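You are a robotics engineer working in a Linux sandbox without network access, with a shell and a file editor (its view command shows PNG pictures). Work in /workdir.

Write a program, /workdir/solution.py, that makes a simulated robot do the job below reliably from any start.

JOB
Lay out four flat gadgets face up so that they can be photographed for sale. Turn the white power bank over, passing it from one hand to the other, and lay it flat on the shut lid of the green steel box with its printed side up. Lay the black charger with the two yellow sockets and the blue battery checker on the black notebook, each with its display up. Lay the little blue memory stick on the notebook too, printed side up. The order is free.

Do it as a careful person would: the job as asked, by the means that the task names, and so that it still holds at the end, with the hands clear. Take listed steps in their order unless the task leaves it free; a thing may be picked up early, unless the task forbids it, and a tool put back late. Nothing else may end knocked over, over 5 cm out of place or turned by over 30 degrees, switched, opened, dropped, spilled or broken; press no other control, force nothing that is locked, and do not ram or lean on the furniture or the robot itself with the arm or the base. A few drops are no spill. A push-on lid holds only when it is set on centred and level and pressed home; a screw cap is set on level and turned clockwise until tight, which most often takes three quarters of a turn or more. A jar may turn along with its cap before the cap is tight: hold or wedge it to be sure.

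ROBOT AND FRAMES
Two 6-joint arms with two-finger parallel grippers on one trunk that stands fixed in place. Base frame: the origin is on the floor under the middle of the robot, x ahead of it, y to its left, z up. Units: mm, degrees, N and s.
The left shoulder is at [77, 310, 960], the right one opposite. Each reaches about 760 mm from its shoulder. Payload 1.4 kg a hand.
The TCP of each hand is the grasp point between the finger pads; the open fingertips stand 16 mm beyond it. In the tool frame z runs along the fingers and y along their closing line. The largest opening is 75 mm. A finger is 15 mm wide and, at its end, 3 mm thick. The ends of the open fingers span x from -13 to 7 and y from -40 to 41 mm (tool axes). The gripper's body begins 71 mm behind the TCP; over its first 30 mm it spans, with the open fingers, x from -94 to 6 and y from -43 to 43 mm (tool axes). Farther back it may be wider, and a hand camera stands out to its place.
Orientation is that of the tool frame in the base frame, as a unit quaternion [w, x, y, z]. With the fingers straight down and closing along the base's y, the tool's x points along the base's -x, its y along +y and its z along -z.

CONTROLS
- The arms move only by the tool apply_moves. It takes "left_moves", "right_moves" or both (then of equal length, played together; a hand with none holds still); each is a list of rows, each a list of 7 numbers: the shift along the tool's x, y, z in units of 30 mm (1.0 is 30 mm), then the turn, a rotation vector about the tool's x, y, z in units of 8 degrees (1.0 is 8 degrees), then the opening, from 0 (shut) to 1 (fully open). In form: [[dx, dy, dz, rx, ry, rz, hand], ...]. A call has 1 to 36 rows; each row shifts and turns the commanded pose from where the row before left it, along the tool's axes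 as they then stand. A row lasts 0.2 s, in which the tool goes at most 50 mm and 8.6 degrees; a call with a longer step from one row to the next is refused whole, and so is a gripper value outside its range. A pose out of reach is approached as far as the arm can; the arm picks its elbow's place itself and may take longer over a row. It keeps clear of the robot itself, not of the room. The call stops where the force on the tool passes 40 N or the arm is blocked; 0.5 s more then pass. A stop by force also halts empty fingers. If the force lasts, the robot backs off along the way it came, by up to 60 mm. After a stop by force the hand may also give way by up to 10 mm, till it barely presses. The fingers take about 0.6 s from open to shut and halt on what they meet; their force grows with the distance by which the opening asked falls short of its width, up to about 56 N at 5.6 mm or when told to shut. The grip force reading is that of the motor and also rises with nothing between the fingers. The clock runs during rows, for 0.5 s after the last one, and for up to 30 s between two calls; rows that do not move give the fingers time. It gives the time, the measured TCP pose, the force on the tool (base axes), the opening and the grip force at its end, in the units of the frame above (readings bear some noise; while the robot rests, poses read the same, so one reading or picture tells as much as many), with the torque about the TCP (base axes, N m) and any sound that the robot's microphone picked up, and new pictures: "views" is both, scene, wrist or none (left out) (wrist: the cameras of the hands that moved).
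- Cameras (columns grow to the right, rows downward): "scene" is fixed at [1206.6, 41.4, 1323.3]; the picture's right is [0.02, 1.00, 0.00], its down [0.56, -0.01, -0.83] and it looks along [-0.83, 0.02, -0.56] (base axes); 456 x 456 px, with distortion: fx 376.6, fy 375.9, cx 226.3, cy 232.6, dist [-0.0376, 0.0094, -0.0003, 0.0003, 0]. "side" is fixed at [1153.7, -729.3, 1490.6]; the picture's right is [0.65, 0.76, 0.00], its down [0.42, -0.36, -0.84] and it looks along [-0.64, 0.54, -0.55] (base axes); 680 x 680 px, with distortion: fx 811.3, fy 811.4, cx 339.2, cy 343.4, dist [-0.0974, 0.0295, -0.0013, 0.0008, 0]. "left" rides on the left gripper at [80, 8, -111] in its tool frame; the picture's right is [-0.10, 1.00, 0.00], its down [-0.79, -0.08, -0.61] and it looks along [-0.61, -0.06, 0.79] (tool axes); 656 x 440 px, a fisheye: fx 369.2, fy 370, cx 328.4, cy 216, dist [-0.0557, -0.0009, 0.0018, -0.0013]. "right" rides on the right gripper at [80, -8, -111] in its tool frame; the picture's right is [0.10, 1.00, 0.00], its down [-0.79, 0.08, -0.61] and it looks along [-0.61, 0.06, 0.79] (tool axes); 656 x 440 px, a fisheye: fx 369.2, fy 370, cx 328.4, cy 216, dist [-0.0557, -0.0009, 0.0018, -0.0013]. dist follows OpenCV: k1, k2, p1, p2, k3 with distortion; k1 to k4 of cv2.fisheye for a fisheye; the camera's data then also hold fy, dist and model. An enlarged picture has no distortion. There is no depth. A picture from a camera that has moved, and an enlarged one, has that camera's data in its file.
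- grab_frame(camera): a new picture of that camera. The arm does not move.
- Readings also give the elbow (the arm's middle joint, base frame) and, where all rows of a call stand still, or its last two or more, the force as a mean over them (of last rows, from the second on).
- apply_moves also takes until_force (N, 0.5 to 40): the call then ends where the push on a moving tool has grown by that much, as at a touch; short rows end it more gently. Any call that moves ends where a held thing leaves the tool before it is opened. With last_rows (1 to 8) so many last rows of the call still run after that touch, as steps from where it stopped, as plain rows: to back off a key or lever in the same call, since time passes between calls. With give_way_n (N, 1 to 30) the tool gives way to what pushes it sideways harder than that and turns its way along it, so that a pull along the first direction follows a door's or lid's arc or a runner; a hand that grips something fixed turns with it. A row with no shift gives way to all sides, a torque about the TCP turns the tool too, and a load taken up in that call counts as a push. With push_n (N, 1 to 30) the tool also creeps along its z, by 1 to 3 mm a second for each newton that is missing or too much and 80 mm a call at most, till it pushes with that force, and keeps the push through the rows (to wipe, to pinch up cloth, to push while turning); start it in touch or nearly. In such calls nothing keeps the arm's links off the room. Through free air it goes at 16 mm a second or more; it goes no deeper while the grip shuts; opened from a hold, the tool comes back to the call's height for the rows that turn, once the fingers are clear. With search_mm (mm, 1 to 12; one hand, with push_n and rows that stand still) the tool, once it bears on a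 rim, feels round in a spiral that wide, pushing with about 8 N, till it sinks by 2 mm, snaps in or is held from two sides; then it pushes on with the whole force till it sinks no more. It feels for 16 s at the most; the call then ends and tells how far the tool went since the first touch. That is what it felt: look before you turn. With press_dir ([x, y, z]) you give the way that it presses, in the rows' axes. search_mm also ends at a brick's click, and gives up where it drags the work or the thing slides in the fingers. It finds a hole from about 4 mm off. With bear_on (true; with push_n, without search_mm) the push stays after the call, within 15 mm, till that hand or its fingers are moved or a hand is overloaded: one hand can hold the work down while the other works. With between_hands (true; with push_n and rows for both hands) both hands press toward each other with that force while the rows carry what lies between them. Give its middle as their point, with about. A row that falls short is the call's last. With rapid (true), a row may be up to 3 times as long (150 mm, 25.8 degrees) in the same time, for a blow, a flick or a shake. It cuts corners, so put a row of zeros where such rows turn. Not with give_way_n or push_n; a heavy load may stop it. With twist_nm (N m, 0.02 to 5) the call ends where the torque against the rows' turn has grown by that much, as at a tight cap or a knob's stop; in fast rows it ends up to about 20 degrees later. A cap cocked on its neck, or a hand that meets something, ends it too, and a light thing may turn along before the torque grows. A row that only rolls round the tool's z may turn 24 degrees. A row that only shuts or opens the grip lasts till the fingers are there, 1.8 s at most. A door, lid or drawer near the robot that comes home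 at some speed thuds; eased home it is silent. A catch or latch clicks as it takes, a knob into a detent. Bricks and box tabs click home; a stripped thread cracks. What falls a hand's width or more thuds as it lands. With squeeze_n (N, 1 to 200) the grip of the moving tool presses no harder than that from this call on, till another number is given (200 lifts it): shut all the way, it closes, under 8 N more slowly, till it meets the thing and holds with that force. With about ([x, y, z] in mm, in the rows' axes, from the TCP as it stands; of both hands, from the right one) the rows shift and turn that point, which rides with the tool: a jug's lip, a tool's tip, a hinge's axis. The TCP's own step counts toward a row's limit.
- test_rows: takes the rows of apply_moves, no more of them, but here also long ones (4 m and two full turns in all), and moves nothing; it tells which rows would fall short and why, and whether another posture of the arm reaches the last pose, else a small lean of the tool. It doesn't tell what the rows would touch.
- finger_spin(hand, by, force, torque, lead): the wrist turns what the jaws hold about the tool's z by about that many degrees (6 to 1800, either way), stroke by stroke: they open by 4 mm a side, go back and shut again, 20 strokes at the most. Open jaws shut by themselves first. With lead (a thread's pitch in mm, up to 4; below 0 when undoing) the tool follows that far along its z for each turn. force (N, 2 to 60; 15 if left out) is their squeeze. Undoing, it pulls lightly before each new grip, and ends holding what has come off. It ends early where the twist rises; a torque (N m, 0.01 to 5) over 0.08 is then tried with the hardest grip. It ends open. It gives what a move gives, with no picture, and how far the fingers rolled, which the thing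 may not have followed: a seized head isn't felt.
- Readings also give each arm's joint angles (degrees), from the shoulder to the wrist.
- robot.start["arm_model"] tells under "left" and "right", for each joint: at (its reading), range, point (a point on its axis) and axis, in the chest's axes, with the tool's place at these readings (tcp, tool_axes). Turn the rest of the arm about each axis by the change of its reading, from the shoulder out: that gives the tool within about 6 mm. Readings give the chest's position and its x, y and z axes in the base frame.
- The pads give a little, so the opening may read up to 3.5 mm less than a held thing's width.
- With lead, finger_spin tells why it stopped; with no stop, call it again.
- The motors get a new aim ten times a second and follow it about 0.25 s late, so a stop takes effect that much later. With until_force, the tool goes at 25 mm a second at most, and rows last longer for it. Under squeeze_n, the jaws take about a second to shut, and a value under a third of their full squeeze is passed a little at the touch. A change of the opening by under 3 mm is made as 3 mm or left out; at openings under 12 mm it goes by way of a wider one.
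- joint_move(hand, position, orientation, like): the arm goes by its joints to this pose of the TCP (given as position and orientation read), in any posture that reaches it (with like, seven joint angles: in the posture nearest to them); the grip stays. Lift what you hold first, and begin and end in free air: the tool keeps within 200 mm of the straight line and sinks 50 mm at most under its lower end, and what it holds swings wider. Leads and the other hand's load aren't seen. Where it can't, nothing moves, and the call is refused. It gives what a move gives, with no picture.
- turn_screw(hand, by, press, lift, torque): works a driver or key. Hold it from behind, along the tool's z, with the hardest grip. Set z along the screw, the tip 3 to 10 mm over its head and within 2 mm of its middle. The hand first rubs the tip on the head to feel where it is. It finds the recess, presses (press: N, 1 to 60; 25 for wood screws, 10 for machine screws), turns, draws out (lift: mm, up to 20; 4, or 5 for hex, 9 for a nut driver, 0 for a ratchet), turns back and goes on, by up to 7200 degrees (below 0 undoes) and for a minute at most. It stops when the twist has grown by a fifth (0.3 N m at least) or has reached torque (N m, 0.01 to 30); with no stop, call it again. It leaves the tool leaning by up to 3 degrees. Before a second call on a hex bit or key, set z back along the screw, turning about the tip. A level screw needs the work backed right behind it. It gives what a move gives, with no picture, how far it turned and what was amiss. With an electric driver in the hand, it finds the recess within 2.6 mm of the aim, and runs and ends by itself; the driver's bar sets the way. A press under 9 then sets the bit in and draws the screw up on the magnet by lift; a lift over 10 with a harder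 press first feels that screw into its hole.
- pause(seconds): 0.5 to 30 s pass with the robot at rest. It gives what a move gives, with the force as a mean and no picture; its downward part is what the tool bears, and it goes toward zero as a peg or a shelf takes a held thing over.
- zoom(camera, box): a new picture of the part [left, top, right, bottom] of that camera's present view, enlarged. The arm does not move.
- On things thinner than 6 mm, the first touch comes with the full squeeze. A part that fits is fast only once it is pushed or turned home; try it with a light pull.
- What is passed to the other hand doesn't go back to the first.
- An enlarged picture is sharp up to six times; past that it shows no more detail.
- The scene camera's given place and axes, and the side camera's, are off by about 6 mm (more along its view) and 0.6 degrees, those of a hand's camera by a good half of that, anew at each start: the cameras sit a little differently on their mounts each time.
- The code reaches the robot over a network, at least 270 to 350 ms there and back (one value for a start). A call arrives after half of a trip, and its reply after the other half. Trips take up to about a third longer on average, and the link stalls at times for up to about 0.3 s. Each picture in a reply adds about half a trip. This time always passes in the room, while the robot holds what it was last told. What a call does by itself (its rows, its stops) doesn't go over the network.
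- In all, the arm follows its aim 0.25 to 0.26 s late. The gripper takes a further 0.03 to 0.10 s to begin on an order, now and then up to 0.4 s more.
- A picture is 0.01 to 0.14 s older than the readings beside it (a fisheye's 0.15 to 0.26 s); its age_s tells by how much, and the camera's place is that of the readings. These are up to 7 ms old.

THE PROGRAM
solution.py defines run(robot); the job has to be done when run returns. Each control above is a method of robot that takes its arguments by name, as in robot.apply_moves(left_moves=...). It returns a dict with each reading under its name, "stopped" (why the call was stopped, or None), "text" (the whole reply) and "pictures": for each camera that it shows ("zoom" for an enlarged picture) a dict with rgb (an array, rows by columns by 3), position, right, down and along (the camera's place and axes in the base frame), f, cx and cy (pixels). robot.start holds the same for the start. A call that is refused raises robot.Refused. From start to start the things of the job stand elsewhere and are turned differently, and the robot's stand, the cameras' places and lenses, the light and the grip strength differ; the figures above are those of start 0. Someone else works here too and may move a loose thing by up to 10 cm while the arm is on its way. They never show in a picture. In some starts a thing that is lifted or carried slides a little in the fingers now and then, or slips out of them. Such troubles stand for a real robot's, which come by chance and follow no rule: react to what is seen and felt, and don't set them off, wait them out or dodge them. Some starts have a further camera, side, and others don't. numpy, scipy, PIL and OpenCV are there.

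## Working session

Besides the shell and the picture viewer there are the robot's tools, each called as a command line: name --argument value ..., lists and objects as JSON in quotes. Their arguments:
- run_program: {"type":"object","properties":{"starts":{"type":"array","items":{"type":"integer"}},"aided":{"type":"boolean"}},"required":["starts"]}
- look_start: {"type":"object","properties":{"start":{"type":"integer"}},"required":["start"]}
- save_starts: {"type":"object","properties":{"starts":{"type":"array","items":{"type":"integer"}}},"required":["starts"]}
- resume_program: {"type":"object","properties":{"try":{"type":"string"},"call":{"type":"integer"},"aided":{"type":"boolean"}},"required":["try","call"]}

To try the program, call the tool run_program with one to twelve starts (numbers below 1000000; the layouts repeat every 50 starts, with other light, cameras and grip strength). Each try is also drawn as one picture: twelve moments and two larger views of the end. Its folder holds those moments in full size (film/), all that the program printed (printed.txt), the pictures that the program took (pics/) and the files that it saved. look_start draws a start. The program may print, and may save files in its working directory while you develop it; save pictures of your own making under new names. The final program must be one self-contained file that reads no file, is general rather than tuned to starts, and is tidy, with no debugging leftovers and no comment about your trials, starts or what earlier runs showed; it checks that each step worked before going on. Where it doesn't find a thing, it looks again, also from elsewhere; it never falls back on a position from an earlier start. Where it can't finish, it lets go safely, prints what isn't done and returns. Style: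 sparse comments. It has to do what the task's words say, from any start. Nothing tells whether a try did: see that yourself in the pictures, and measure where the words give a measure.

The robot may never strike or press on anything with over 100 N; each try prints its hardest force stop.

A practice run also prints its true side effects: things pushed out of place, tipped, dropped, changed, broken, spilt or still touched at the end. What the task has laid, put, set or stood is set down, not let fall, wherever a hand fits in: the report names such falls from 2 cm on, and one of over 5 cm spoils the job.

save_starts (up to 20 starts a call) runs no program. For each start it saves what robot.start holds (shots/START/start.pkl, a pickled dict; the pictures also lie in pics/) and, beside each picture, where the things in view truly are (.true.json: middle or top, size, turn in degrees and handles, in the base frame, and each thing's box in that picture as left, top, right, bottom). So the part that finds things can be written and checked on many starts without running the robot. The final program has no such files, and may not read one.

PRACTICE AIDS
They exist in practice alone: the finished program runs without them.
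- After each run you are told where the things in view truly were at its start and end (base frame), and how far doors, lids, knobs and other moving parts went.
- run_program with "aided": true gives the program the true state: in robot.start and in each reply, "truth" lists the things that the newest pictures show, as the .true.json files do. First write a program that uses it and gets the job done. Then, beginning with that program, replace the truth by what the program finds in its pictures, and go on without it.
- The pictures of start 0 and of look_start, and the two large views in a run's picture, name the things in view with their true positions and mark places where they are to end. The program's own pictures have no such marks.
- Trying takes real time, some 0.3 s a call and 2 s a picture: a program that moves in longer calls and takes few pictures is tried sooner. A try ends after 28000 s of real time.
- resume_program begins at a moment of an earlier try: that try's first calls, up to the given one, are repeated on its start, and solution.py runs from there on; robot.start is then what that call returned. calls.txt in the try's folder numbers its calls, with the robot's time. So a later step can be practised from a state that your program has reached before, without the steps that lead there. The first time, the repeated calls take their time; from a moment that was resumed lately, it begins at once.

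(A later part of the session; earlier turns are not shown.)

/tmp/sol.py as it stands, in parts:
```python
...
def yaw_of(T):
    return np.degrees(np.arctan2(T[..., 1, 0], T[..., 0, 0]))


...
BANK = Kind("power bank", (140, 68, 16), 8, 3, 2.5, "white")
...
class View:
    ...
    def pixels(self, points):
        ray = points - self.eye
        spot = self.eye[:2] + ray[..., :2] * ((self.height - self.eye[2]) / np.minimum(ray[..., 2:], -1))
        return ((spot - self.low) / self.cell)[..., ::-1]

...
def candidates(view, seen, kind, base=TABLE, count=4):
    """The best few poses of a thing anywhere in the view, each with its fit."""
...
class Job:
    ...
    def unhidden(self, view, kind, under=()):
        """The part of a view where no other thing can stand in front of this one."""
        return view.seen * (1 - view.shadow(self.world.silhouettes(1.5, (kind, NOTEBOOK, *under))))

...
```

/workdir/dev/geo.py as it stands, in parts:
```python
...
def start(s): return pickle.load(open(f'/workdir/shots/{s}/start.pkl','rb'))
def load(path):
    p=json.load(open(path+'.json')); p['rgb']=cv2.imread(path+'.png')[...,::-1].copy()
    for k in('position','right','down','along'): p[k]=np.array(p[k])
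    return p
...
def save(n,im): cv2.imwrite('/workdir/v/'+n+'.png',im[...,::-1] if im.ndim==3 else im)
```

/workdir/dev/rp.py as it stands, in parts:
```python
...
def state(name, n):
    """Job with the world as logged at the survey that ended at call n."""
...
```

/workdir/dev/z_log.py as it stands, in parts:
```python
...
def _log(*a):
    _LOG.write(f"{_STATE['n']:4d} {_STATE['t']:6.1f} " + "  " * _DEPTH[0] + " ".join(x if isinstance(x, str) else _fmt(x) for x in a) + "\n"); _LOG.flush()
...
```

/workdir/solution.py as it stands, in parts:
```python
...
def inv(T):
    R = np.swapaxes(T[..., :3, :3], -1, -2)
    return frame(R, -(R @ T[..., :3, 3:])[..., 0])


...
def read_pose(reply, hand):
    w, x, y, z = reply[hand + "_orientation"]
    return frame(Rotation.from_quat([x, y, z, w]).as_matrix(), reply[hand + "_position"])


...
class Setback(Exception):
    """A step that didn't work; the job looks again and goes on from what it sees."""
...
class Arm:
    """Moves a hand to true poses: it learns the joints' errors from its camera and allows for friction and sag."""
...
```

View /workdir/runs/026_start32/film.png

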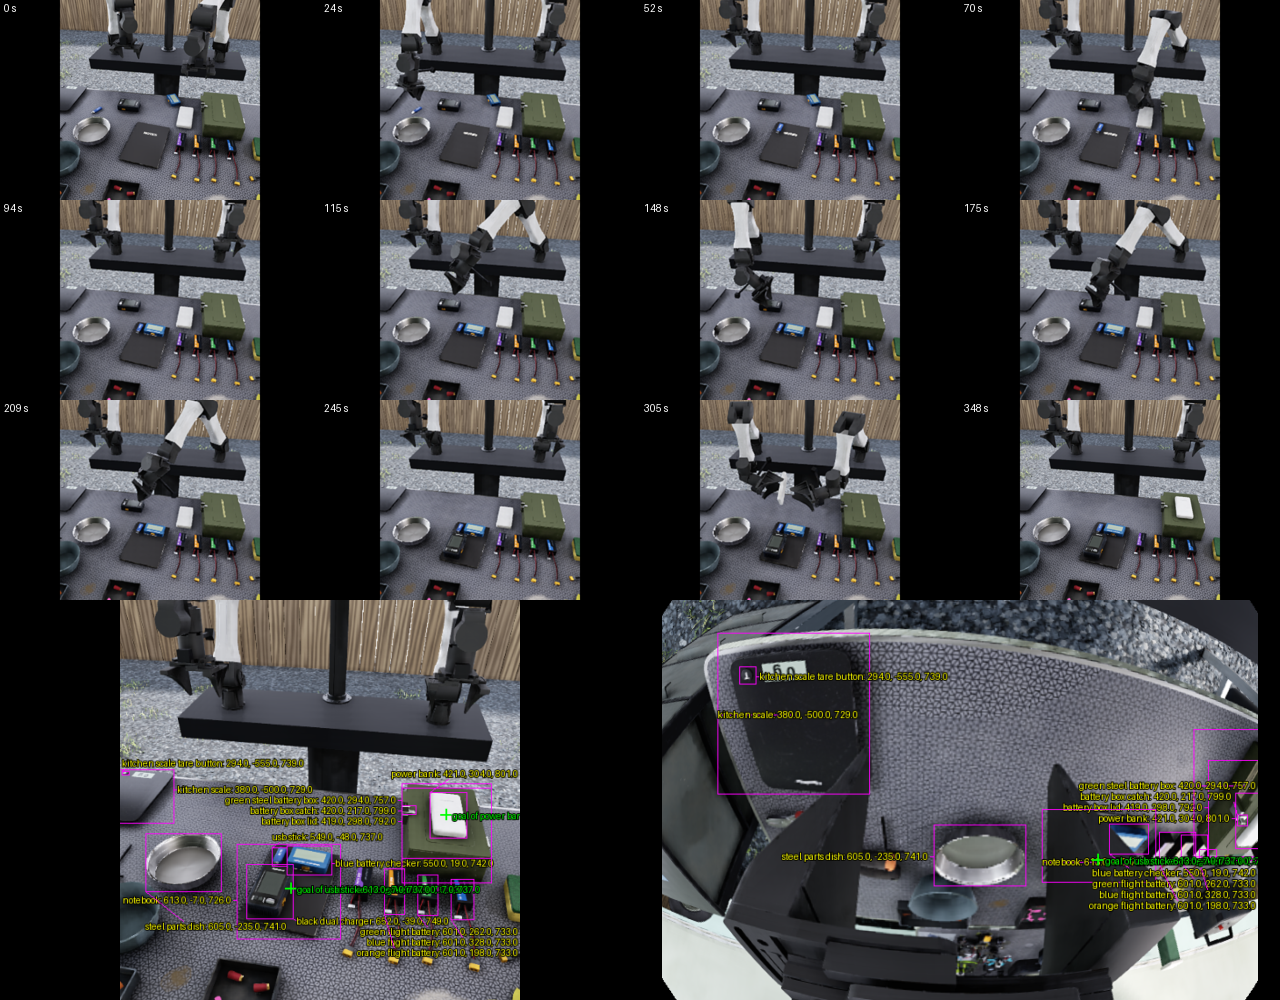

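```bash
cd /workdir; dev/lg.sh 025_start215 150 | head -90; cat dev/rp.py; cat dev/lg.sh
```

```text
8 register(left)
9 settle memory stick [349.5 -197.4 724.5 y5.9] -> ([351.5 -205.3 724.5 y5.2], 0.45)
9 settle charger [239.0 -210.8 736.5 y87.6] -> ([241.6 -216.1 736.5 y88.0], 0.37)
9 settle checker [290.2 100.8 729.0 y179.6] -> ([291.2 96.7 729.0 y-179.8], 1.05)
9 register(right)
10 settle memory stick [349.5 -197.4 724.5 y5.9] -> ([353.3 -200.6 724.5 y5.9], 1.00)
10 settle charger [239.0 -210.8 736.5 y87.6] -> ([245.2 -213.3 736.5 y87.6], 1.16)
10 settle checker [290.2 100.8 729.0 y179.6] -> ([295.2 98.5 729.0 y179.6], 1.06)
10 search((power bank))
18 plan_gadget((left, right), (charger, checker, memory stick)) -> Carry(memory stick,right,cost 10.3,to [521.2 -104.3 737.5 y2.0],grasp <-4.9 0.0 13.
20 settle memory stick [349.5 -197.4 724.5 y5.9] -> ([348.6 -199.7 724.5 y5.8], 1.00)
22 settle memory stick [349.5 -197.4 724.5 y5.8] -> ([349.4 -198.6 724.5 y5.9], 1.00)
26 lay(right, [521.2 -104.3 737.5 y2.0], notebook)
28 follow_support(right, notebook)
29 settle notebook [585.4 -54.0 726.5 y-178.0] -> ([585.7 -53.7 726.5 y-178.0], 0.95)
42 settle power bank [375.5 146.9 728.0 y175.8] -> ([366.6 151.2 728.0 y174.2], 0.61)
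42 register(left)
43 settle memory stick [517.9 -105.2 737.5 y2.2] -> ([518.2 -107.0 737.5 y11.5], 0.58)
43 settle charger [239.0 -210.8 736.5 y87.6] -> ([249.6 -186.7 736.5 y88.2], 0.29)
43 settle checker [290.2 100.8 729.0 y179.6] -> ([289.7 100.0 729.0 y180.0], 1.06)
43 register(right)
44 settle memory stick [517.9 -105.2 737.5 y2.2] -> ([469.8 -60.6 737.5 y5.7], -0.02)
44 settle charger [239.0 -210.8 736.5 y87.6] -> ([240.4 -209.1 736.5 y87.6], 1.15)
44 settle checker [290.2 100.8 729.0 y179.6] -> ([289.5 102.8 729.0 y-179.8], 0.93)
46 plan_gadget((left, right), (charger, checker)) -> Carry(charger,left,cost 17.8,to [621.0 -40.7 749.5 y-177.9],grasp <37.4 -0.0 5.3 az180.0 t-45.0 r
48 settle charger [239.0 -210.8 736.5 y87.6] -> ([236.0 -211.4 736.5 y89.6], 0.56)
50 settle charger [239.0 -210.8 736.5 y87.6] -> ([241.0 -206.1 736.5 y88.6], 0.58)
54 lay(left, [621.0 -40.7 749.5 y-177.9], notebook)
55 STOPPED stopped in row 5 (left hand): the held thing left the tool; the commanded pose is now the measured one
55 !! travel: Setback the left arm was stopped: stopped in row 5 (left hand): the held thing left the tool; the commanded pose is now the measured one
55 recover()
65 settle memory stick [517.9 -105.2 737.5 y2.2] -> ([517.5 -103.8 737.5 y2.5], 0.79)
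65 settle power bank [358.7 152.0 728.0 y-5.9] -> ([358.8 152.0 728.0 y-5.8], 0.64)
67 plan_gadget((left, right), (charger, checker)) -> Carry(charger,left,cost 11.3,to [626.4 -22.5 749.5 y-177.9],grasp <19.4 -0.0 5.3 az180.0 t-45.0 r
69 settle charger [241.6 -205.2 736.5 y82.4] -> ([241.4 -206.4 736.5 y82.4], 0.71)
71 settle charger [241.6 -205.2 736.5 y82.4] -> ([243.6 -205.7 736.5 y85.4], 0.59)
75 lay(left, [626.4 -22.5 749.5 y-177.9], notebook)
77 follow_support(left, notebook)
78 settle notebook [585.5 -54.0 726.5 y-177.9] -> ([585.6 -54.1 726.5 y-178.1], 0.86)
89 settle power bank [358.8 152.0 728.0 y-5.8] -> ([358.7 152.0 728.0 y-5.8], 0.64)
91 plan_gadget((left, right), (checker)) -> None 
91 plan_slide((left, right), checker) -> (left, <290.2 100.8 754.0 az-105.0 t-0.0 r0.0>, [  0. -50.   0.]) 
91 slide(checker, left, <290.2 100.8 754.0 az-105.0 t-0.0 r0.0>, [  0. -50.   0.])
93 settle checker [290.2 100.8 729.0 y179.6] -> ([289.5 100.3 729.0 y179.0], 1.08)
95 settle checker [290.2 100.8 729.0 y179.0] -> ([290.5 101.3 729.0 y-178.6], 1.03)
97 settle checker [290.3 100.8 729.0 y-178.6] -> ([290.2 102.0 729.0 y-179.8], 1.14)
98 drag_to(left, <290.0 47.1 753.3 az-104.4 t-0.0 r0.0>, 0.90)
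109 settle memory stick [517.6 -105.2 737.5 y2.6] -> ([517.4 -103.8 737.5 y2.6], 0.78)
111 plan_gadget((left, right), (checker)) -> Carry(checker,right,cost 0.5,to [519.1 -38.7 742.0 y92.0],grasp <1.7 -0.0 10.1 az180.0 t10.0 r0.0>,notebo
113 settle checker [292.6 50.1 729.0 y179.2] -> ([293.9 50.8 729.0 y179.2], 1.15)
116 settle checker [292.6 50.1 729.0 y179.2] -> ([292.4 50.6 729.0 y179.2], 1.15)
120 lay(right, [519.1 -38.7 742.0 y92.0], notebook)
122 follow_support(right, notebook)
123 settle notebook [585.6 -54.4 726.5 y-178.0] -> ([585.7 -54.0 726.5 y-178.0], 0.86)
136 settle memory stick [517.4 -103.8 737.5 y2.6] -> ([517.2 -103.6 737.5 y2.9], 0.76)
138 plan_slide((right), power bank) -> (right, <371.7 149.0 752.7 az75.0 t-20.0 r0.0>, [ 10. -50.   0.]) 
138 slide(power bank, right, <371.7 149.0 752.7 az75.0 t-20.0 r0.0>, [ 10. -50.   0.])
140 settle power bank [373.1 154.0 728.0 y-5.6] -> ([374.3 154.5 728.0 y-5.5], 0.99)
142 settle power bank [373.1 154.0 728.0 y-5.5] -> ([373.0 155.5 728.0 y-5.6], 0.85)
143 drag_to(right, <384.2 94.2 753.5 az75.1 t-20.0 r0.0>, 2.50)
159 settle power bank [384.2 103.8 728.0 y-6.4] -> ([384.9 103.1 728.0 y-6.4], 0.95)
164 settle power bank [384.2 103.8 728.0 y-6.4] -> ([384.0 104.2 728.0 y-6.5], 0.90)
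168 pass_over(power bank)
168 plan_pass(power bank, right, ([-27.1  -0.  -10.4] [ 31.3   0.  177.3]), left, <14.2 0.0 10.1 az-0.0 t-25.0 r0.0>) -> ([480. -20. 870.] [-89.4  11.
171 held [-5.1  0.  -0.8  0.7  0.7  0.7] 0.65
171 take_over(power bank, ([476.9 -24.2 869.4] [-89.2  13.2  11.2]), <14.2 0.0 10.1 az-0.0 t-25.0 r0.0>)
173 held [-0.   1.1  0.4  0.   0.2  0.2] 0.56
175 held [ 0.   0.4  1.5 -0.   0.  -0.9] 0.57
181 lay(left, [368.2 303.6 802.0 y0.1], box)
183 SLID power bank [-8.  0. -1.  0. -7.  0.]
183 follow_support(left, box)
184 settle box [368.3 298.6 756.5 y0.1] -> ([368.2 297.9 756.5 y-0.0], 0.83)
186 follow_support(left, box)
187 settle box [368.3 298.6 756.5 y0.1] -> ([368.3 297.9 756.5 y-0.0], 0.83)
198 settle memory stick [517.5 -104.8 737.5 y2.8] -> ([517.2 -103.8 737.5 y3.3], 0.79)
200 recover()
200 run() -> None 
200 cpu 60
from h5 import *
from p3 import FL, poly
import re
def state(name, n):
    """Job with the world as logged at the survey that ended at call n."""
    run=glob.glob('/workdir/runs/'+name.replace('/','_start'))[0]; idx=picindex(run); lines=open(run+'/log.txt').read().split('\n')
    ends=[i for i,l in enumerate(lines) if '<- None ' in l and ' edge ' in l and int(l.split()[0])<=n]; i=ends[-1]
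    j0=max(k for k in range(i) if 'survey()' in lines[k]); n0=int(lines[j0].split()[0])
    ns=[k for k in sorted(idx) if k>n0 and 'zoom' in idx[k]]; start=load(run+'/pics/000_scene') if os.path.exists(run+'/pics/000_scene.png') else None
    first=[k for k in sorted(idx) if 'zoom' in idx[k]]; cnt=next(c for c,(a,b) in enumerate(zip(first,first[1:]),1) if b!=a+1)
    if start is not None: cnt=len(zoom_boxes(start))
    p0=stitch([load(idx[k]) for k in first[:cnt]]); cam=level_camera(p0,camera_of(load(idx[first[0]])))
    p=stitch([load(idx[k]) for k in ns[:cnt]])
    j=Job.__new__(Job); j.world=w=World(); j.misses=Counter(); j.tries=Counter(); j.fallen=set(); j.passed=False; j.face_up={k:k is not BANK for k in GOALS}
    l=FL(); l.reply['pictures']['scene']['position']=cam[:3,3]; l.reply.update(left_grip_width=75,right_grip_width=75); j.left,j.right=j.arms=[Arm(l,h) for h in SIDE]
    d=pickle.load(open(run+'/looks.pkl','rb'))
    for a in j.arms:
        l.reply[a.hand+'_position']=list(a.rest[:3,3]); x,y,z,ww=Rotation.from_matrix(a.rest[:3,:3]).as_quat(); l.reply[a.hand+'_orientation']=[ww,x,y,z]
        if a.hand in d['arms']: a.mount,a.errors=d['arms'][a.hand][:2]
    for k in KINDS:
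        m=re.search(k.name.split()[-1]+r'\[(\S+) (\S+) (\S+) y(\S+)\]',lines[i])
        if m: w.poses[k]=flat(*map(float,m.groups()))
    j.view=v=j.without_hands(View(p,cam,WORK_LOW-[60,0],WORK_HIGH+[0,140],1.0)); w.find_edge(v); w.map_clutter(v)
    return j
def show(j,extra=()):
    w=j.world; X,Y=np.meshgrid(*(np.arange(a,b,1.0) for a,b in zip(WORK_LOW,WORK_HIGH)),indexing='ij')
    im=sample(j.view.rgb,j.view.pixels(stack(X,Y,TABLE))).copy()
    for (top,near),c in zip(w.clutter,((255,255,0),(255,128,0),(255,0,0))):
        m=cv2.resize((near>500).astype(np.uint8),im.shape[1::-1]); cv2.drawContours(im,cv2.findContours(m,cv2.RETR_LIST,cv2.CHAIN_APPROX_NONE)[0],-1,c,1)
    for k,T in w.poses.items(): poly(im,k,T,(0,255,0))
    for k,T in extra: poly(im,k,T,(0,255,255))
    return im
if __name__=='__main__':
    save('a',sheet([show(state(a.split(':')[0],int(a.split(':')[1])))[:520,200:] for a in sys.argv[1:]],2))
#!/bin/bash
# brief log
grep -vE "line\(|trim\(|park\(|<- None at|travel\(|look .*dlevel|approach\(|let_go|touch_down|descend|  <- |sight\(|survey\(|carry\(|pick\(|sight_load\(|set_width|sight_held|print |_step\(" /workdir/runs/$1/log.txt | grep -vE "!! (approach|pick|carry|gadget_step|bank_step|lay|slide)" | sed -E 's/^ *([0-9]+) +[0-9.]+ +/\1 /' | cut -c1-${2:-170}
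```

```bash
cd /workdir; dev/lg.sh 022_start170 150 | awk '$1>100' | head -50; cd dev; cat > t20.py <<'EOF'
from rp import *
j=state('022/170',140); v=j.view
for T,f in candidates(v,j.unhidden(v,BANK),BANK): print(T[:3,3].round(),yaw_of(T).round(),round(f,2))
p=v.pixels(np.array([[555,99,753.]]))[0].astype(int)
save('a',cv2.resize(v.rgb[p[1]-200:p[1]+200,p[0]-200:p[0]+200],None,fx=2,fy=2))
EOF
python3 t20.py
```

```text
108 settle power bank [429.8 29.2 728.0 y20.5] -> ([429.6 28.4 728.0 y20.5], 0.97)
110 settle power bank [429.8 29.2 728.0 y20.5] -> ([431.1 28.7 728.0 y20.5], 0.95)
114 pass_over(power bank)
114 plan_pass(power bank, right, ([-25.6  -0.   -9.5] [ 31.3   0.  177.3]), left, <14.2 0.0 10.1 az-0.0 t-25.0 r0.0>) -> ([400. -60. 950.] [-89.4  11.
115 STOPPED stopped in row 18 (right hand): the held thing left the tool; the commanded pose is now the measured one
115 !! travel: Setback the right arm was stopped: stopped in row 18 (right hand): the held thing left the tool; the commanded pose is now the measured
115 !! pass_over: Setback the right arm was stopped: stopped in row 18 (right hand): the held thing left the tool; the commanded pose is now the measu
115 recover()
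125 settle power bank [429.8 29.2 728.0 y20.5] -> ([426.0 17.8 728.0 y24.9], 0.00)
127 plan_slide((right), power bank) -> None 
127 bring_in_reach(right, power bank, <-55.0 0.0 9.0 az-0.0 t-40.0 r0.0>)
127 !! bring_in_reach: Setback the right hand can't get at the power bank
127 recover()
133 settle power bank [231.6 404.1 728.0 y89.8] -> ([231.6 404.1 728.0 y89.8], 0.69)
135 plan_slide((right), power bank) -> None 
135 bring_in_reach(right, power bank, <-55.0 0.0 9.0 az-0.0 t-40.0 r0.0>)
135 !! bring_in_reach: Setback the right hand can't get at the power bank
135 recover()
141 settle power bank [231.6 404.1 728.0 y89.8] -> ([231.6 404.1 728.0 y89.8], 0.70)
143 plan_slide((right), power bank) -> None 
143 bring_in_reach(right, power bank, <-55.0 0.0 9.0 az-0.0 t-40.0 r0.0>)
143 !! bring_in_reach: Setback the right hand can't get at the power bank
143 recover()
149 settle power bank [231.6 404.1 728.0 y89.8] -> ([231.6 404.1 728.0 y89.8], 0.70)
151 plan_slide((right), power bank) -> None 
151 bring_in_reach(right, power bank, <-55.0 0.0 9.0 az-0.0 t-40.0 r0.0>)
151 !! bring_in_reach: Setback the right hand can't get at the power bank
151 recover()
157 settle power bank [231.6 404.1 728.0 y89.8] -> ([231.6 404.1 728.0 y89.8], 0.70)
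159 plan_slide((right), power bank) -> None 
159 bring_in_reach(right, power bank, <-55.0 0.0 9.0 az-0.0 t-40.0 r0.0>)
159 !! bring_in_reach: Setback the right hand can't get at the power bank
159 recover()
165 settle power bank [231.6 404.1 728.0 y89.8] -> ([231.6 404.1 728.0 y89.8], 0.70)
167 plan_slide((right), power bank) -> None 
167 bring_in_reach(right, power bank, <-55.0 0.0 9.0 az-0.0 t-40.0 r0.0>)
167 !! bring_in_reach: Setback the right hand can't get at the power bank
167 recover()
173 settle power bank [231.6 404.1 728.0 y89.8] -> ([231.6 404.1 728.0 y89.8], 0.70)
175 plan_slide((right), power bank) -> None 
175 bring_in_reach(right, power bank, <-55.0 0.0 9.0 az-0.0 t-40.0 r0.0>)
175 !! bring_in_reach: Setback the right hand can't get at the power bank
175 recover()
181 settle power bank [231.6 404.1 728.0 y89.8] -> ([231.6 404.1 728.0 y89.8], 0.70)
183 plan_slide((right), power bank) -> None 
183 bring_in_reach(right, power bank, <-55.0 0.0 9.0 az-0.0 t-40.0 r0.0>)
183 !! bring_in_reach: Setback the right hand can't get at the power bank
183 recover()
189 settle power bank [231.6 404.1 728.0 y89.8] -> ([231.6 404.1 728.0 y89.8], 0.70)
191 plan_slide((right), power bank) -> None 
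[231. 112. 728.] 80.0 0.65
[ 189. -124.  728.] -2.0 0.54
[232. 374. 728.] 90.0 0.54
[ 586. -330.  728.] 132.0 0.46
```

View /workdir/v/a.png

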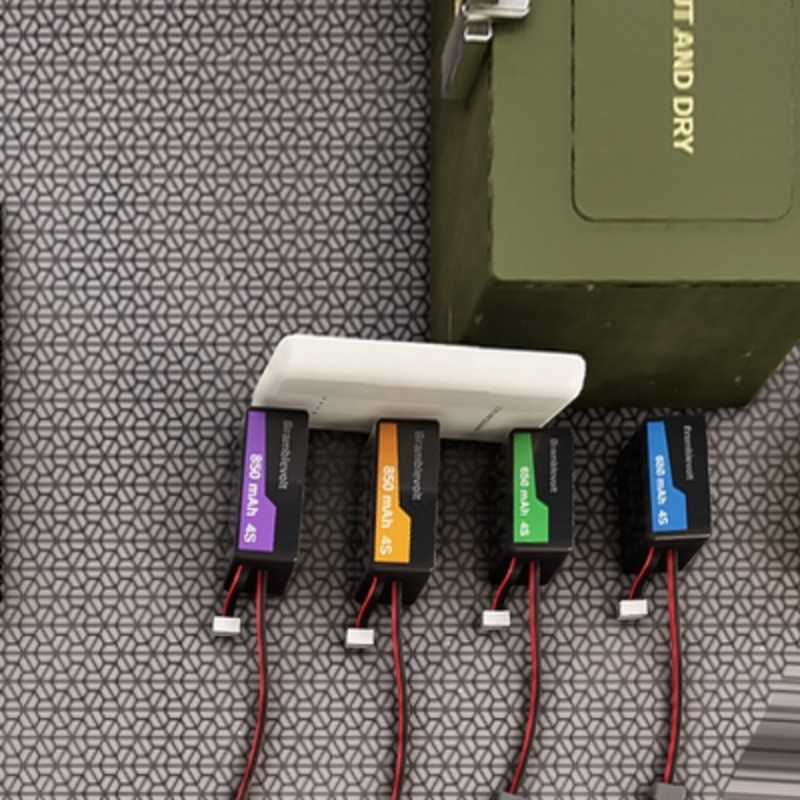

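```bash
cd /workdir/runs; for d in 01[5-9]_* 02*_*; do [ -f $d/log.txt ] || continue; awk -v d=$d '/ pick\(/{ if ($0 !~ /<-/) {match($0,/pick\([a-z]+, [a-z ]+/); k=substr($0,RSTART+5,RLENGTH-5); n++} } /pass_over\(/{ph="pass"} /take_over\(/{ph="take"} / lay\(/{ph="lay"} / pick\(/{ph="pick"} /STOPPED.*left the tool/{match($0,/row [0-9]+ \([a-z]+/); print d, "pick#" n, k, ph, substr($0,RSTART,RLENGTH)}' $d/log.txt; done | column -t | tee /tmp/slips.txt | wc -l; grep bank /tmp/slips.txt; awk '{print $4}' /tmp/slips.txt | sort | uniq -c; awk '{print $2}' /tmp/slips.txt | sort | uniq -c; ls -d 01[5-9]_* 02*_* | wc -l
```

```text
0
84bash: column: command not found
```

```bash
cd /workdir/runs; for d in 01[0-9]_* 02*_*; do [ -f $d/log.txt ] || continue; awk -v d=$d '/ pick\(/{ if ($0 !~ /<-/) {match($0,/pick\([a-z]+, [a-z ]+/); k=substr($0,RSTART+5,RLENGTH-5); n++} } /pass_over\(/{ph="pass"} /take_over\(/{ph="take"} / lay\(/{ph="lay"} / pick\(/{ph="pick"} /STOPPED.*left the tool/{match($0,/row [0-9]+ \([a-z]+/); print d, "pick#" n, k, ph, substr($0,RSTART,RLENGTH)}' $d/log.txt; done > /tmp/slips.txt; wc -l /tmp/slips.txt; grep bank /tmp/slips.txt; awk '{print $4}' /tmp/slips.txt | sort | uniq -c; awk '{print $2}' /tmp/slips.txt | sort | uniq -c; ls -d 01[0-9]_* 02*_* | wc -l; grep -v bank /tmp/slips.txt | sed -E 's/.*row ([0-9]+).*/\1/' | sort -n | tr '\n' ' '
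```

```text
25 /tmp/slips.txt
013_start108 pick#2 right, power bank pass row 25 (right
014_start112 pick#6 right, power bank pass row 8 (right
015_start121 pick#3 right, power bank pass row 13 (right
018_start156 pick#2 right, power bank pass row 13 (right
      6 charger
     10 checker
      2 memory
      4 power
      3 row
      3 pick#
      8 pick#1
      8 pick#2
      1 pick#20
      2 pick#3
      1 pick#5
      2 pick#6
124
1 4 5 5 5 5 6 6 6 6 6 6 6 7 7 11 11 12 17 18 22 
```

```bash
cd /workdir/runs; for d in 013_start108 014_start112 015_start121 018_start156 022_start170; do echo == $d; grep -nE "plan_pass|STOPPED" $d/log.txt | cut -c1-260 | head -3; n=$(grep -n "STOPPED" $d/log.txt | head -1 | cut -d: -f1); sed -n "$((n-6)),$((n+25))p" $d/log.txt | grep -E "<- None at|edge|travel\(" | cut -c1-330 | head -5; grep -iE "done" $d/printed.txt | tail -1; done; cat ../dev/z_log.py
```

```text
== 013_start108
135:  65  113.0           STOPPED stopped in row 2 (right hand): the force on the tool passed its limit at 40 N (the readings are from after the stop); the commanded pose is now the measured one
422: 210  351.2       plan_pass(power bank, right, <-29.1 0.0 9.7 az-0.0 t-34.0 r0.0>, left, ([ 13.3  -0.  -10.1] [ 39.    0.  175.7])) -> ([ 440. -100.  890.] [ 89.4  11.8 -11.8]) 
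424: 211  355.8         STOPPED stopped in row 17 (right hand): the held thing left the tool; the commanded pose is now the measured one
  67  116.3     travel(right, <225.0 -300.0 975.0 az-0.0 t-8.0 r0.0>, 75.00)
  68  120.4       <- None at <226.0 -298.2 977.9 az-0.4 t-7.7 r-0.6> w75.0 F[ 1.7  0.2 -0.9]
  75  120.4       travel(right, <435.9 -98.6 870.0 az28.2 t-0.0 r0.0>, 75.00)
  76  133.3         <- None at <436.8 -98.7 869.9 az27.9 t0.8 r-0.2> w75.0 F[-8.6 -5.1 -0.4]
  77  133.3         travel(right, <225.0 -300.0 975.0 az-0.0 t-8.0 r0.0>, 75.00)
Done: all four things lie in their places.
== 014_start112
213: 109  170.9         STOPPED stopped in row 4 (right hand): the held thing left the tool; the commanded pose is now the measured one
326: 172  270.2       plan_pass(power bank, right, <-24.6 0.0 10.3 az-0.0 t-10.0 r0.0>, left, ([ 13.3  -0.  -10.1] [ 39.    0.  175.7])) -> ([360.  20. 950.] [ 89.4  11.8 -11.8]) 
328: 173  273.3         STOPPED stopped in row 8 (right hand): the held thing left the tool; the commanded pose is now the measured one
 108  168.2       travel(right, <448.8 -151.2 795.7 az109.6 t-20.0 r0.0>)
 112  176.3     travel(right, <225.0 -300.0 975.0 az-0.0 t-8.0 r0.0>, 75.00)
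 113  182.4       <- None at <225.4 -300.1 974.8 az0.1 t-8.0 r0.2> w74.9 F[-0.1  1.1 -2.2]
 121  182.4     <- None box[366.5 194.8 756.5 y0.0] notebook[512.1 -132.1 726.5 y-160.4] bank[385.1 45.7 728.0 y162.5] charger[527.2 -121.4 749.5 y110.4] stick[443.3 -106.6 737.5 y-158.5] checker[292.8 -7.7 729.0 y157.0] edge 217.0
 121  182.4         travel(right, <311.2 -15.5 800.9 az-23.0 t20.0 r0.0>, 66)
Done: all four things lie in their places.
== 015_start121
240: 121  193.1       plan_pass(power bank, right, <-28.6 0.0 9.4 az-0.0 t-34.0 r0.0>, left, ([ 13.3  -0.  -10.1] [ 39.    0.  175.7])) -> ([ 480. -100.  890.] [ 89.4  11.8 -11.8]) 
242: 122  197.9         STOPPED stopped in row 13 (right hand): the held thing left the tool; the commanded pose is now the measured one
313: 160  261.2       plan_pass(power bank, right, <-25.7 0.0 9.2 az-0.0 t-10.0 r0.0>, left, ([ 13.3  -0.  -10.1] [ 39.    0.  175.7])) -> ([400. -20. 950.] [ 89.4  11.8 -11.8]) 
 121  193.1       travel(right, ([ 452.4 -109.4  897.4] [ 49.2 117.  107.9]))
 125  203.4     travel(right, <225.0 -300.0 975.0 az-0.0 t-8.0 r0.0>, 75.00)
 126  207.3       <- None at <224.9 -301.7 974.1 az0.2 t-7.6 r0.1> w75.0 F[-1.3  1.5 -1.8]
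 134  207.3     <- None box[420.0 246.9 756.5 y-0.0] notebook[577.5 -79.7 726.5 y28.6] checker[508.1 -97.1 742.0 y118.5] charger[589.1 -43.2 749.5 y28.5] stick[557.1 -148.7 737.5 y-151.0] bank[427.7 120.1 728.0 y168.2] edge 271.0
 134  207.3         travel(right, <433.0 100.1 816.8 az105.0 t-34.0 r0.0>, 34.00)
Done: all four things lie in their places.
== 018_start156
44:  21   35.4         STOPPED stopped in row 5 (right hand): the held thing left the tool; the commanded pose is now the measured one
267: 140  217.1       plan_pass(power bank, right, ([-28.6  -0.   -9.3] [ -52.6   -0.  -172.1]), left, <14.2 0.0 10.1 az-0.0 t-25.0 r0.0>) -> ([ 400. -140.  930.] [-89.4  11.8  11.8]) 
269: 141  221.8         STOPPED stopped in row 13 (right hand): the held thing left the tool; the commanded pose is now the measured one
  20   32.5       travel(right, <573.9 -47.0 784.1 az-6.9 t-27.0 r0.0>)
  24   40.6     travel(right, <225.0 -300.0 975.0 az-0.0 t-8.0 r0.0>, 75.00)
  25   43.7       <- None at <224.7 -299.2 975.3 az0.1 t-8.2 r-0.1> w75.1 F[-2.6  2.1 -3.7]
  34   43.7     <- None box[415.8 244.2 756.5 y0.1] notebook[578.8 -89.9 726.5 y83.1] bank[427.3 85.7 728.0 y177.3] checker[343.1 -88.5 729.0 y19.6] stick[470.4 -397.7 724.5 y-24.0] charger[364.2 -247.5 736.5 y-56.0] edge 270.0
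  34   43.7         travel(right, <345.1 -87.9 799.6 az19.6 t10.0 r0.0>, 66)
Not done: the power bank isn't turned over from hand to hand; the power bank lies face down
== 022_start170
219: 114  178.9       plan_pass(power bank, right, ([-25.6  -0.   -9.5] [ 31.3   0.  177.3]), left, <14.2 0.0 10.1 az-0.0 t-25.0 r0.0>) -> ([400. -60. 950.] [-89.4  11.8  11.8]) 
221: 115  185.3         STOPPED stopped in row 18 (right hand): the held thing left the tool; the commanded pose is now the measured one
 114  178.9       travel(right, ([375.2 -69.5 956.6] [ 37.5 124.7 119.1]))
 118  190.5     travel(right, <225.0 -300.0 975.0 az-0.0 t-8.0 r0.0>, 75.00)
 119  195.2       <- None at <224.1 -299.9 973.9 az0.1 t-7.5 r0.1> w74.5 F[-4.3 -2.1 -2.8]
 127  195.2     <- None box[413.2 205.0 756.5 y-0.0] notebook[536.0 -170.6 726.5 y-179.9] checker[486.8 -197.7 742.0 y0.1] charger[575.3 -179.7 749.5 y90.5] stick[490.3 -127.7 737.5 y179.8] bank[231.6 404.1 728.0 y89.8] edge 266.0
Not done: the power bank doesn't lie on the box


# ======== DEV LOGGING (not part of the final file)
import time as _time, traceback as _tb, pickle as _pk
np.set_printoptions(precision=1, suppress=True, linewidth=200)
_LOG = open("log.txt", "w"); _DEPTH = [0]; _STATE = {"n": 0, "t": 0}
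def _fmt(a):
    if isinstance(a, Kind): return a.name
    if isinstance(a, Arm): return a.hand
    if isinstance(a, Carry): return f"Carry({a.kind.name},{a.arm.hand},cost {a.cost:.1f},to {_fmt(a.target)},grasp {_fmt(a.grasp)},{_fmt(a.support)})"
    if isinstance(a, np.ndarray) and a.shape == (4, 4):
        if a[2, 2] < -0.5 and abs(a[2,1])<0.3:
            return f"<{a[0,3]:.1f} {a[1,3]:.1f} {a[2,3]:.1f} az{np.degrees(np.arctan2(-a[0,1],a[1,1])):.1f} t{np.degrees(np.arcsin(a[2,0])):.1f} r{np.degrees(np.arcsin(a[2,1])):.1f}>"
        if a[2, 2] > 0.999: return f"[{a[0,3]:.1f} {a[1,3]:.1f} {a[2,3]:.1f} y{yaw_of(a):.1f}]"
        return f"({a[:3,3]} {turn_vector(a[:3,:3])})"
    if isinstance(a, np.ndarray): return str(a) if a.size < 14 else f"arr{a.shape}"
    if isinstance(a, (float, np.floating)): return f"{a:.2f}"
    if isinstance(a, (tuple, list)): return "(" + ", ".join(_fmt(x) for x in a[:6]) + ")"
    if isinstance(a, (int, str, bool, type(None), np.bool_)): return str(a)
    return "."
def _log(*a):
    _LOG.write(f"{_STATE['n']:4d} {_STATE['t']:6.1f} " + "  " * _DEPTH[0] + " ".join(x if isinstance(x, str) else _fmt(x) for x in a) + "\n"); _LOG.flush()
def _wrap(owner, name, after=None, enter=True):
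    get = (lambda: owner[name]) if isinstance(owner, dict) else (lambda: getattr(owner, name))
    try: f = get()
    except (KeyError, AttributeError): return
    def g(*a, **k):
        args = ", ".join(s for s in map(_fmt, a) if s != ".")
        if enter: _log(f"{name}({args})")
        _DEPTH[0] += 1
        try: r = f(*a, **k)
        except Exception as e:
            _log(f"!! {name}: {type(e).__name__} {e}"); raise
        finally: _DEPTH[0] -= 1
        extra = after(r, *a) if after else None
        if not enter: _log(f"{name}({args}) -> {_fmt(r)} {extra or ''}")
        elif r is not None or extra: _log(f"  <- {_fmt(r)} {extra or ''}")
        return r
    if isinstance(owner, dict): owner[name] = g
    else: setattr(owner, name, g)
class _Robot:
    def __init__(s, r): s.r, s.start, s.Refused = r, r.start, r.Refused
    def __getattr__(s, name):
        def call(**k):
            out = getattr(s.r, name)(**k); _STATE["n"] += 1; _STATE["t"] = out.get("time", _STATE["t"])
            if out.get("truth"): _STATE["truth"] = out["truth"]
            if out.get("stopped"): _log("STOPPED", str(out["stopped"]))
            if out.get("sound"): _log("SOUND", str(out["sound"]))
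            return out
        return call
def _arm(r, s, *a): return f"at {_fmt(s.pose)} w{s.width:.1f} F{np.array(s.link.reply[s.hand+'_force'])}"
def _world(r, s, *a):
    return " ".join(f"{k.name.split()[-1]}{_fmt(T)}" for k, T in s.world.poses.items()) + f" edge {s.world.edge}"
for _n in "park approach pick lay slide pass_over gadget_step bank_step recover follow_support register set_aside search take_over bring_in_reach".split(): _wrap(Job, _n)
_wrap(Job, "survey", _world); _wrap(Job, "run", None, False)
_wrap(Job, "sight", lambda r, s, arm, kind, *a: f"{_fmt(s.world.poses[kind])} hand {_fmt(arm.pose)} res {arm.residue}")
for _n in "line set_width reckon_command".split(): _wrap(Arm, _n, _arm, False)
_wrap(Arm, "descend", _arm); _wrap(Arm, "drag_to", _arm); _wrap(Arm, "travel", _arm); _wrap(Arm, "touch_down", _arm); _wrap(Arm, "trim", lambda r, s, T, *a: f"{s.error(T)}", False)
_look = Arm.look
def _l(s):
    r = _look(s); _log("look", s, "NO LEVEL" if not r[3] else f"dlevel {twist(s.true_pose(r[1]) @ s.mount, r[2])[2:]}")
    if r[3]: _LOOKS.append(dict(n=_STATE["n"], hand=s.hand, q=r[1], camera=r[2], load=s.load and (s.load.kind.name, s.load.grasp), drag=s.drag.copy()))
    return r
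_LOOKS, _HELD, _ARMS, _LOADS = [], [], {}, []
_snapshot = Arm.snapshot
def _sn(s):
    r = _snapshot(s); _STATE["shot"] = r; _ARMS[s.hand] = s; return r
Arm.snapshot = _sn
_held = Job.sight_held
def _h(s, arm, kind, T, doubt):
    r = _held(s, arm, kind, T, doubt); _log("held", twist(np.eye(4), inv(T) @ r[0]), r[1])
    _HELD.append(dict(picture=_STATE["shot"][0], camera=_STATE["shot"][2], T=T, doubt=doubt, out=r[0])); return r
Job.sight_held = _h
_ps = print_strength
def print_strength(v, seen, k, T):
    r = _ps(v, seen, k, T); _log("print", k, str(r[1]), f"{r[0]:.3f}"); return r
Arm.look = _l
for _n in "plan_gadget plan_slide plan_pass".split(): _wrap(globals(), _n, None, False)
_settle = settle
def settle(*a):
    r = _settle(*a)
    if _tb.extract_stack(limit=2)[0].name != "candidates" and (_tb.extract_stack(limit=2)[0].name != "confirm" or r[1] < 0.8): _log("settle", a[2], a[3], "->", r)
    return r
_snap = snap
def snap(*a):
    r = _snap(*a)
    return r
_REC = []
_send = Arm.send
def _s(s, rows):
    _send(s, rows)
    st = [f.name for f in _tb.extract_stack() if f.name not in ("g", "_s", "<module>")]
    _REC.append(dict(n=_STATE["n"], hand=s.hand, cmd=joints_of(s.hand, s.command), q=s.joints, drag=s.drag.copy(), load=s.load and (s.load.kind.name, s.load.grasp), force=s.force, w=s.width, stack=st[-6:], rows=len(rows)))
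Arm.send = _s
_run = run
def run(robot):
    t = _time.process_time()
    try: _run(_Robot(robot))
    except Exception:
        _log(_tb.format_exc()); print(_tb.format_exc()[-600:])
    _pk.dump(_REC, open("rec.pkl", "wb")); _pk.dump(_HELD, open("held.pkl", "wb"))
    _pk.dump(dict(looks=_LOOKS, arms={h: (a.mount, a.errors, a.looks) for h, a in _ARMS.items()}), open("looks.pkl", "wb"))
    _log(f"cpu {_time.process_time() - t:.0f}")
    print(f"calls {_STATE['n']} t {_STATE['t']:.0f}")
_wl = Arm.watch_load
def _w(s, p):
    old = s.load.grasp; r = _wl(s, p)
    if r: _log("SLID", s.load.kind, twist(np.eye(4), inv(s.load.grasp) @ old))
    return r
Arm.watch_load = _w
```

```bash
cd /workdir/dev; cat > z_drop.py <<'EOF'

# ======== DEV: lets the bank go once on its way, to practise the recovery
_DROP = {}
_send2 = Arm.send
def _drop_send(s, rows):
    if not _DROP:
        rng = np.random.default_rng(int(abs(s.link.robot.start["pictures"]["scene"]["position"][0]) * 10))
        _DROP.update(hand="right" if rng.random() < 0.75 else "left", part=rng.uniform(0.35, 1.0), done=False)
    names = [f.name for f in _tb.extract_stack()]
    if not _DROP["done"] and s.load and s.load.kind is BANK and s.hand == _DROP["hand"] and "travel" in names:
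        _DROP["done"] = True
        k = max(1, int(len(rows) * _DROP["part"]))
        _send2(s, rows[:k]); _log(f"DROP after {k} of {len(rows)} rows", s.pose @ inv(s.load.grasp))
        print(f"DROP {s.hand} {k}/{len(rows)}")
        _send2(s, [[0, 0, 0, 0, 0, 0, 1]] * 5 + [[0, 0, 0, 0, 0, 0, 0]] * 4)
        s.command, s.bias = read_pose(s.link.reply, s.hand), np.zeros(6)
        raise Setback("dropped for practice")
    _send2(s, rows)
Arm.send = _drop_send
EOF
cat > mk.sh <<'EOF'
#!/bin/bash
cd /workdir; cat src/[a-f]_*.py > solution.py; [ "$1" = final ] || cat dev/z_log.py >> solution.py
[ "$1" = drop ] && cat dev/z_drop.py >> solution.py
python3 -c "import ast;ast.parse(open('solution.py').read())" && python3 -m pyflakes solution.py 2>/dev/null; wc -l solution.py
EOF
./mk.sh drop
```

```text
1928 solution.py
```

run_program --starts '[221,222,223,224,225,226,227,228,229,230,231,232]'

```text
start 221: the program ran to its end; ended at 787 s after 419 calls; force stops 0; side effects: none; picture: runs/027_start221/film.png
truly, at the start (base frame, mm): power bank middle [430.0, 99.0, 728.0], turned 81.0 degrees; battery box lid middle [419.0, 248.0, 792.0], turned to -0.0 degrees (shut 0.0, open 105.0); black dual charger middle [346.0, -120.0, 736.0], turned -11.0 degrees; notebook middle [575.0, -72.0, 726.0], turned -61.0 degrees; blue battery checker middle [345.0, 36.0, 729.0], turned -167.0 degrees; usb stick middle [411.0, -346.0, 724.0], turned -179.0 degrees; battery box catch middle [420.0, 167.0, 799.0], turned to 0.0 degrees (shut 0.0, open 90.0); dual charger store key middle [380.0, -142.0, 753.0], slid to -0.0 (shut 0.0, open 2.0); dual charger start key middle [382.0, -133.0, 753.0], slid to -0.0 (shut 0.0, open 2.0); dual charger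 current roller middle [386.0, -114.0, 751.0], turned to -0.0 degrees (shut 0.0, open 360.0); dual charger power inlet middle [371.0, -95.0, 734.0], slid to -0.0 (shut 0.0, open 0.0); battery checker socket middle [340.0, 60.0, 729.0], slid to -0.0 (shut 0.0, open 0.0); green steel battery box middle [420.0, 244.0, 757.0], turned 0.0 degrees; orange flight battery middle [601.0, 148.0, 733.0], turned 1.0 degrees; purple flight battery middle [601.0, 82.0, 733.0], turned -4.0 degrees; green flight battery middle [601.0, 213.0, 733.0], turned -2.0 degrees
truly, at the end (base frame, mm): power bank middle [423.0, 258.0, 801.0], turned -90.0 degrees; battery box lid middle [419.0, 248.0, 792.0], turned to -0.0 degrees (shut 0.0, open 105.0); black dual charger middle [539.0, -62.0, 749.0], turned 28.0 degrees; notebook middle [578.0, -73.0, 726.0], turned -61.0 degrees; blue battery checker middle [417.0, -51.0, 745.0], turned 15.0 degrees; usb stick middle [537.0, -124.0, 737.0], turned -157.0 degrees; battery box catch middle [420.0, 167.0, 799.0], turned to 0.0 degrees (shut 0.0, open 90.0); green steel battery box middle [420.0, 244.0, 757.0], turned 0.0 degrees; battery checker socket middle [417.0, -52.0, 769.0], slid to -0.0 (shut 0.0, open 0.0); kitchen scale middle [380.0, -550.0, 729.0], turned -90.0 degrees; kitchen scale tare button middle [294.0, -605.0, 739.0], slid to -0.0 (shut 0.0, open 2.0); blue flight battery middle [601.0, 279.0, 733.0], turned 3.0 degrees; dual charger left socket middle [540.0, -94.0, 747.0], slid to -0.0 (shut 0.0, open 0.0); sponge middle [585.0, 400.0, 736.0]; green flight battery middle [601.0, 213.0, 733.0], turned -2.0 degrees; steel parts dish middle [605.0, -285.0, 741.0], turned -90.0 degrees
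truly, parts that move: battery box lid turns from 0 (shut) to 105 (open) degrees: -0 at the start, -0 to -0 on the way, -0 at the end; battery box catch turns from 0 (shut) to 90 (open) degrees: 0 at the start, 0 to 0 on the way, 0 at the end; dual charger store key slides from 0 (shut) to 2 (open) mm: -0 at the start, -0 to -0 on the way, -0 at the end; dual charger start key slides from 0 (shut) to 2 (open) mm: -0 at the start, -0 to -0 on the way, -0 at the end; dual charger current roller turns from 0 (shut) to 360 (open) degrees: -0 at the start, -0 to -0 on the way, -0 at the end; dual charger power inlet slides from 0 (shut) to 0 (open) mm: -0 at the start, -0 to -0 on the way, -0 at the end; battery checker socket slides from 0 (shut) to 0 (open) mm: -0 at the start, -0 to 0.3 on the way, -0 at the end; kitchen scale tare button slides from 0 (shut) to 2 (open) mm: -0 at the start, -0 to -0 on the way, -0 at the end
Setback: the right arm was stopped: stopped in row 11 (right hand): the held thing left the tool; the commanded pose is now the measured one
Setback: the checker slid in the fingers
Setback: the checker slid in the fingers
Setback: the checker was moved
Setback: the checker was moved
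Setback: the checker isn't where it was
Setback: the checker isn't where it was
Setback: the checker was moved
Setback: the grip on the checker missed
Setback: the checker isn't where it was
Setback: the checker isn't where it was
Setback: the checker isn't where it was
DROP right 9/19
Setback: dropped for practice
Not done: the checker doesn't lie on the notebook
calls 419 t 786

start 222: the program ran to its end; ended at 387 s after 238 calls; force stops 0; side effects: none; picture: runs/027_start222/film.png
truly, at the start (base frame, mm): power bank middle [429.0, 92.0, 728.0], turned 87.0 degrees; battery box lid middle [419.0, 248.0, 792.0], turned to -0.0 degrees (shut 0.0, open 105.0); black dual charger middle [320.0, -337.0, 736.0], turned -15.0 degrees; notebook middle [575.0, -77.0, 726.0], turned -86.0 degrees; blue battery checker middle [363.0, -75.0, 729.0], turned 37.0 degrees; usb stick middle [469.0, -326.0, 724.0], turned 21.0 degrees; dual charger current roller middle [360.0, -333.0, 751.0], turned to -0.0 degrees (shut 0.0, open 360.0); dual charger power inlet middle [346.0, -314.0, 734.0], slid to -0.0 (shut 0.0, open 0.0); dual charger start key middle [355.0, -352.0, 753.0], slid to -0.0 (shut 0.0, open 2.0); dual charger store key middle [353.0, -361.0, 753.0], slid to -0.0 (shut 0.0, open 2.0); battery checker socket middle [377.0, -95.0, 729.0], slid to -0.0 (shut 0.0, open 0.0); lid middle [585.0, 630.0, 930.0], turned -90.0 degrees; mug middle [585.0, 510.0, 767.0], turned 30.0 degrees; water bottle middle [585.0, 630.0, 826.0], turned -90.0 degrees; green steel battery box middle [420.0, 244.0, 757.0], turned 0.0 degrees; sponge middle [585.0, 400.0, 736.0]
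truly, at the end (base frame, mm): power bank middle [414.0, 254.0, 801.0], turned -89.0 degrees; battery box lid middle [419.0, 248.0, 792.0], turned to -0.0 degrees (shut 0.0, open 105.0); black dual charger middle [516.0, -83.0, 749.0], turned -86.0 degrees; notebook middle [575.0, -77.0, 726.0], turned -86.0 degrees; blue battery checker middle [608.0, -104.0, 742.0], turned 4.0 degrees; usb stick middle [593.0, -54.0, 737.0], turned 4.0 degrees; battery box catch middle [420.0, 167.0, 799.0], turned to 0.0 degrees (shut 0.0, open 90.0); green steel battery box middle [420.0, 244.0, 757.0], turned 0.0 degrees; kitchen scale middle [380.0, -550.0, 729.0], turned -90.0 degrees; kitchen scale tare button middle [294.0, -605.0, 739.0], slid to -0.0 (shut 0.0, open 2.0); dual charger start key middle [513.0, -121.0, 766.0], slid to -0.0 (shut 0.0, open 2.0); dual charger right socket middle [487.0, -99.0, 747.0], slid to -0.0 (shut 0.0, open 0.0); dual charger current roller middle [532.0, -120.0, 764.0], turned to -0.0 degrees (shut 0.0, open 360.0); dual charger left socket middle [485.0, -71.0, 747.0], slid to -0.0 (shut 0.0, open 0.0); blue flight battery middle [601.0, 278.0, 733.0], turned 3.0 degrees; dual charger power inlet middle [547.0, -101.0, 747.0], slid to -0.0 (shut 0.0, open 0.0)
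truly, parts that move: battery box lid turns from 0 (shut) to 105 (open) degrees: -0 at the start, -0 to -0 on the way, -0 at the end; dual charger current roller turns from 0 (shut) to 360 (open) degrees: -0 at the start, -0 to -0 on the way, -0 at the end; dual charger power inlet slides from 0 (shut) to 0 (open) mm: -0 at the start, -0 to -0 on the way, -0 at the end; dual charger start key slides from 0 (shut) to 2 (open) mm: -0 at the start, -0 to -0 on the way, -0 at the end; dual charger store key slides from 0 (shut) to 2 (open) mm: -0 at the start, -0 to -0 on the way, -0 at the end; battery checker socket slides from 0 (shut) to 0 (open) mm: -0 at the start, -0 to 0.3 on the way, -0 at the end; battery box catch turns from 0 (shut) to 90 (open) degrees: 0 at the start, 0 to 0 on the way, 0 at the end; kitchen scale tare button slides from 0 (shut) to 2 (open) mm: -0 at the start, -0 to -0 on the way, -0 at the end
DROP right 18/19
Setback: dropped for practice
Setback: the left hand's fingers don't get round the power bank
Done: all four things lie in their places.
calls 238 t 383

start 223: the program ran to its end; ended at 315 s after 190 calls; force stops 0; side effects: none; picture: runs/027_start223/film.png
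truly, at the start (base frame, mm): power bank middle [479.0, 142.0, 728.0], turned 87.0 degrees; battery box lid middle [469.0, 298.0, 792.0], turned to -0.0 degrees (shut 0.0, open 105.0); black dual charger middle [412.0, -117.0, 736.0], turned 116.0 degrees; notebook middle [668.0, -68.0, 726.0], turned -90.0 degrees; blue battery checker middle [377.0, 74.0, 729.0], turned 46.0 degrees; usb stick middle [450.0, -287.0, 724.0], turned -105.0 degrees; battery box catch middle [470.0, 217.0, 799.0], turned to 0.0 degrees (shut 0.0, open 90.0); battery checker socket middle [394.0, 57.0, 729.0], slid to -0.0 (shut 0.0, open 0.0); dual charger current roller middle [383.0, -89.0, 751.0], turned to -0.0 degrees (shut 0.0, open 360.0); dual charger start key middle [400.0, -80.0, 753.0], slid to -0.0 (shut 0.0, open 2.0); dual charger store key middle [409.0, -76.0, 753.0], slid to -0.0 (shut 0.0, open 2.0); dual charger power inlet middle [377.0, -112.0, 734.0], slid to -0.0 (shut 0.0, open 0.0); green steel battery box middle [470.0, 294.0, 757.0], turned 0.0 degrees; purple flight battery middle [651.0, 132.0, 733.0], turned -4.0 degrees; orange flight battery middle [651.0, 198.0, 733.0], turned 1.0 degrees; green flight battery middle [651.0, 263.0, 733.0], turned -2.0 degrees
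truly, at the end (base frame, mm): power bank middle [473.0, 299.0, 801.0], turned -89.0 degrees; battery box lid middle [469.0, 298.0, 792.0], turned to -0.0 degrees (shut 0.0, open 105.0); black dual charger middle [665.0, -97.0, 749.0], turned -1.0 degrees; notebook middle [668.0, -68.0, 726.0], turned -90.0 degrees; blue battery checker middle [612.0, -24.0, 742.0], turned 1.0 degrees; usb stick middle [585.0, -97.0, 737.0], turned 90.0 degrees; battery box catch middle [470.0, 217.0, 799.0], turned to 0.0 degrees (shut 0.0, open 90.0); green steel battery box middle [470.0, 294.0, 757.0], turned 0.0 degrees; kitchen scale tare button middle [344.0, -555.0, 739.0], slid to -0.0 (shut 0.0, open 2.0); kitchen scale middle [430.0, -500.0, 729.0], turned -90.0 degrees
truly, parts that move: battery box lid turns from 0 (shut) to 105 (open) degrees: -0 at the start, -0 to -0 on the way, -0 at the end; battery box catch turns from 0 (shut) to 90 (open) degrees: 0 at the start, 0 to 0 on the way, 0 at the end; battery checker socket slides from 0 (shut) to 0 (open) mm: -0 at the start, -0 to 0.3 on the way, -0 at the end; dual charger current roller turns from 0 (shut) to 360 (open) degrees: -0 at the start, -0 to -0 on the way, -0 at the end; dual charger start key slides from 0 (shut) to 2 (open) mm: -0 at the start, -0 to -0 on the way, -0 at the end; dual charger store key slides from 0 (shut) to 2 (open) mm: -0 at the start, -0 to -0 on the way, -0 at the end; dual charger power inlet slides from 0 (shut) to 0 (open) mm: -0 at the start, -0 to -0 on the way, -0 at the end; kitchen scale tare button slides from 0 (shut) to 2 (open) mm: -0 at the start, -0 to -0 on the way, -0 at the end
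DROP right 7/17
Setback: dropped for practice
Done: all four things lie in their places.
calls 190 t 311

start 224: the program ran to its end; ended at 311 s after 193 calls; force stops 0; side effects: none; picture: runs/027_start224/film.png
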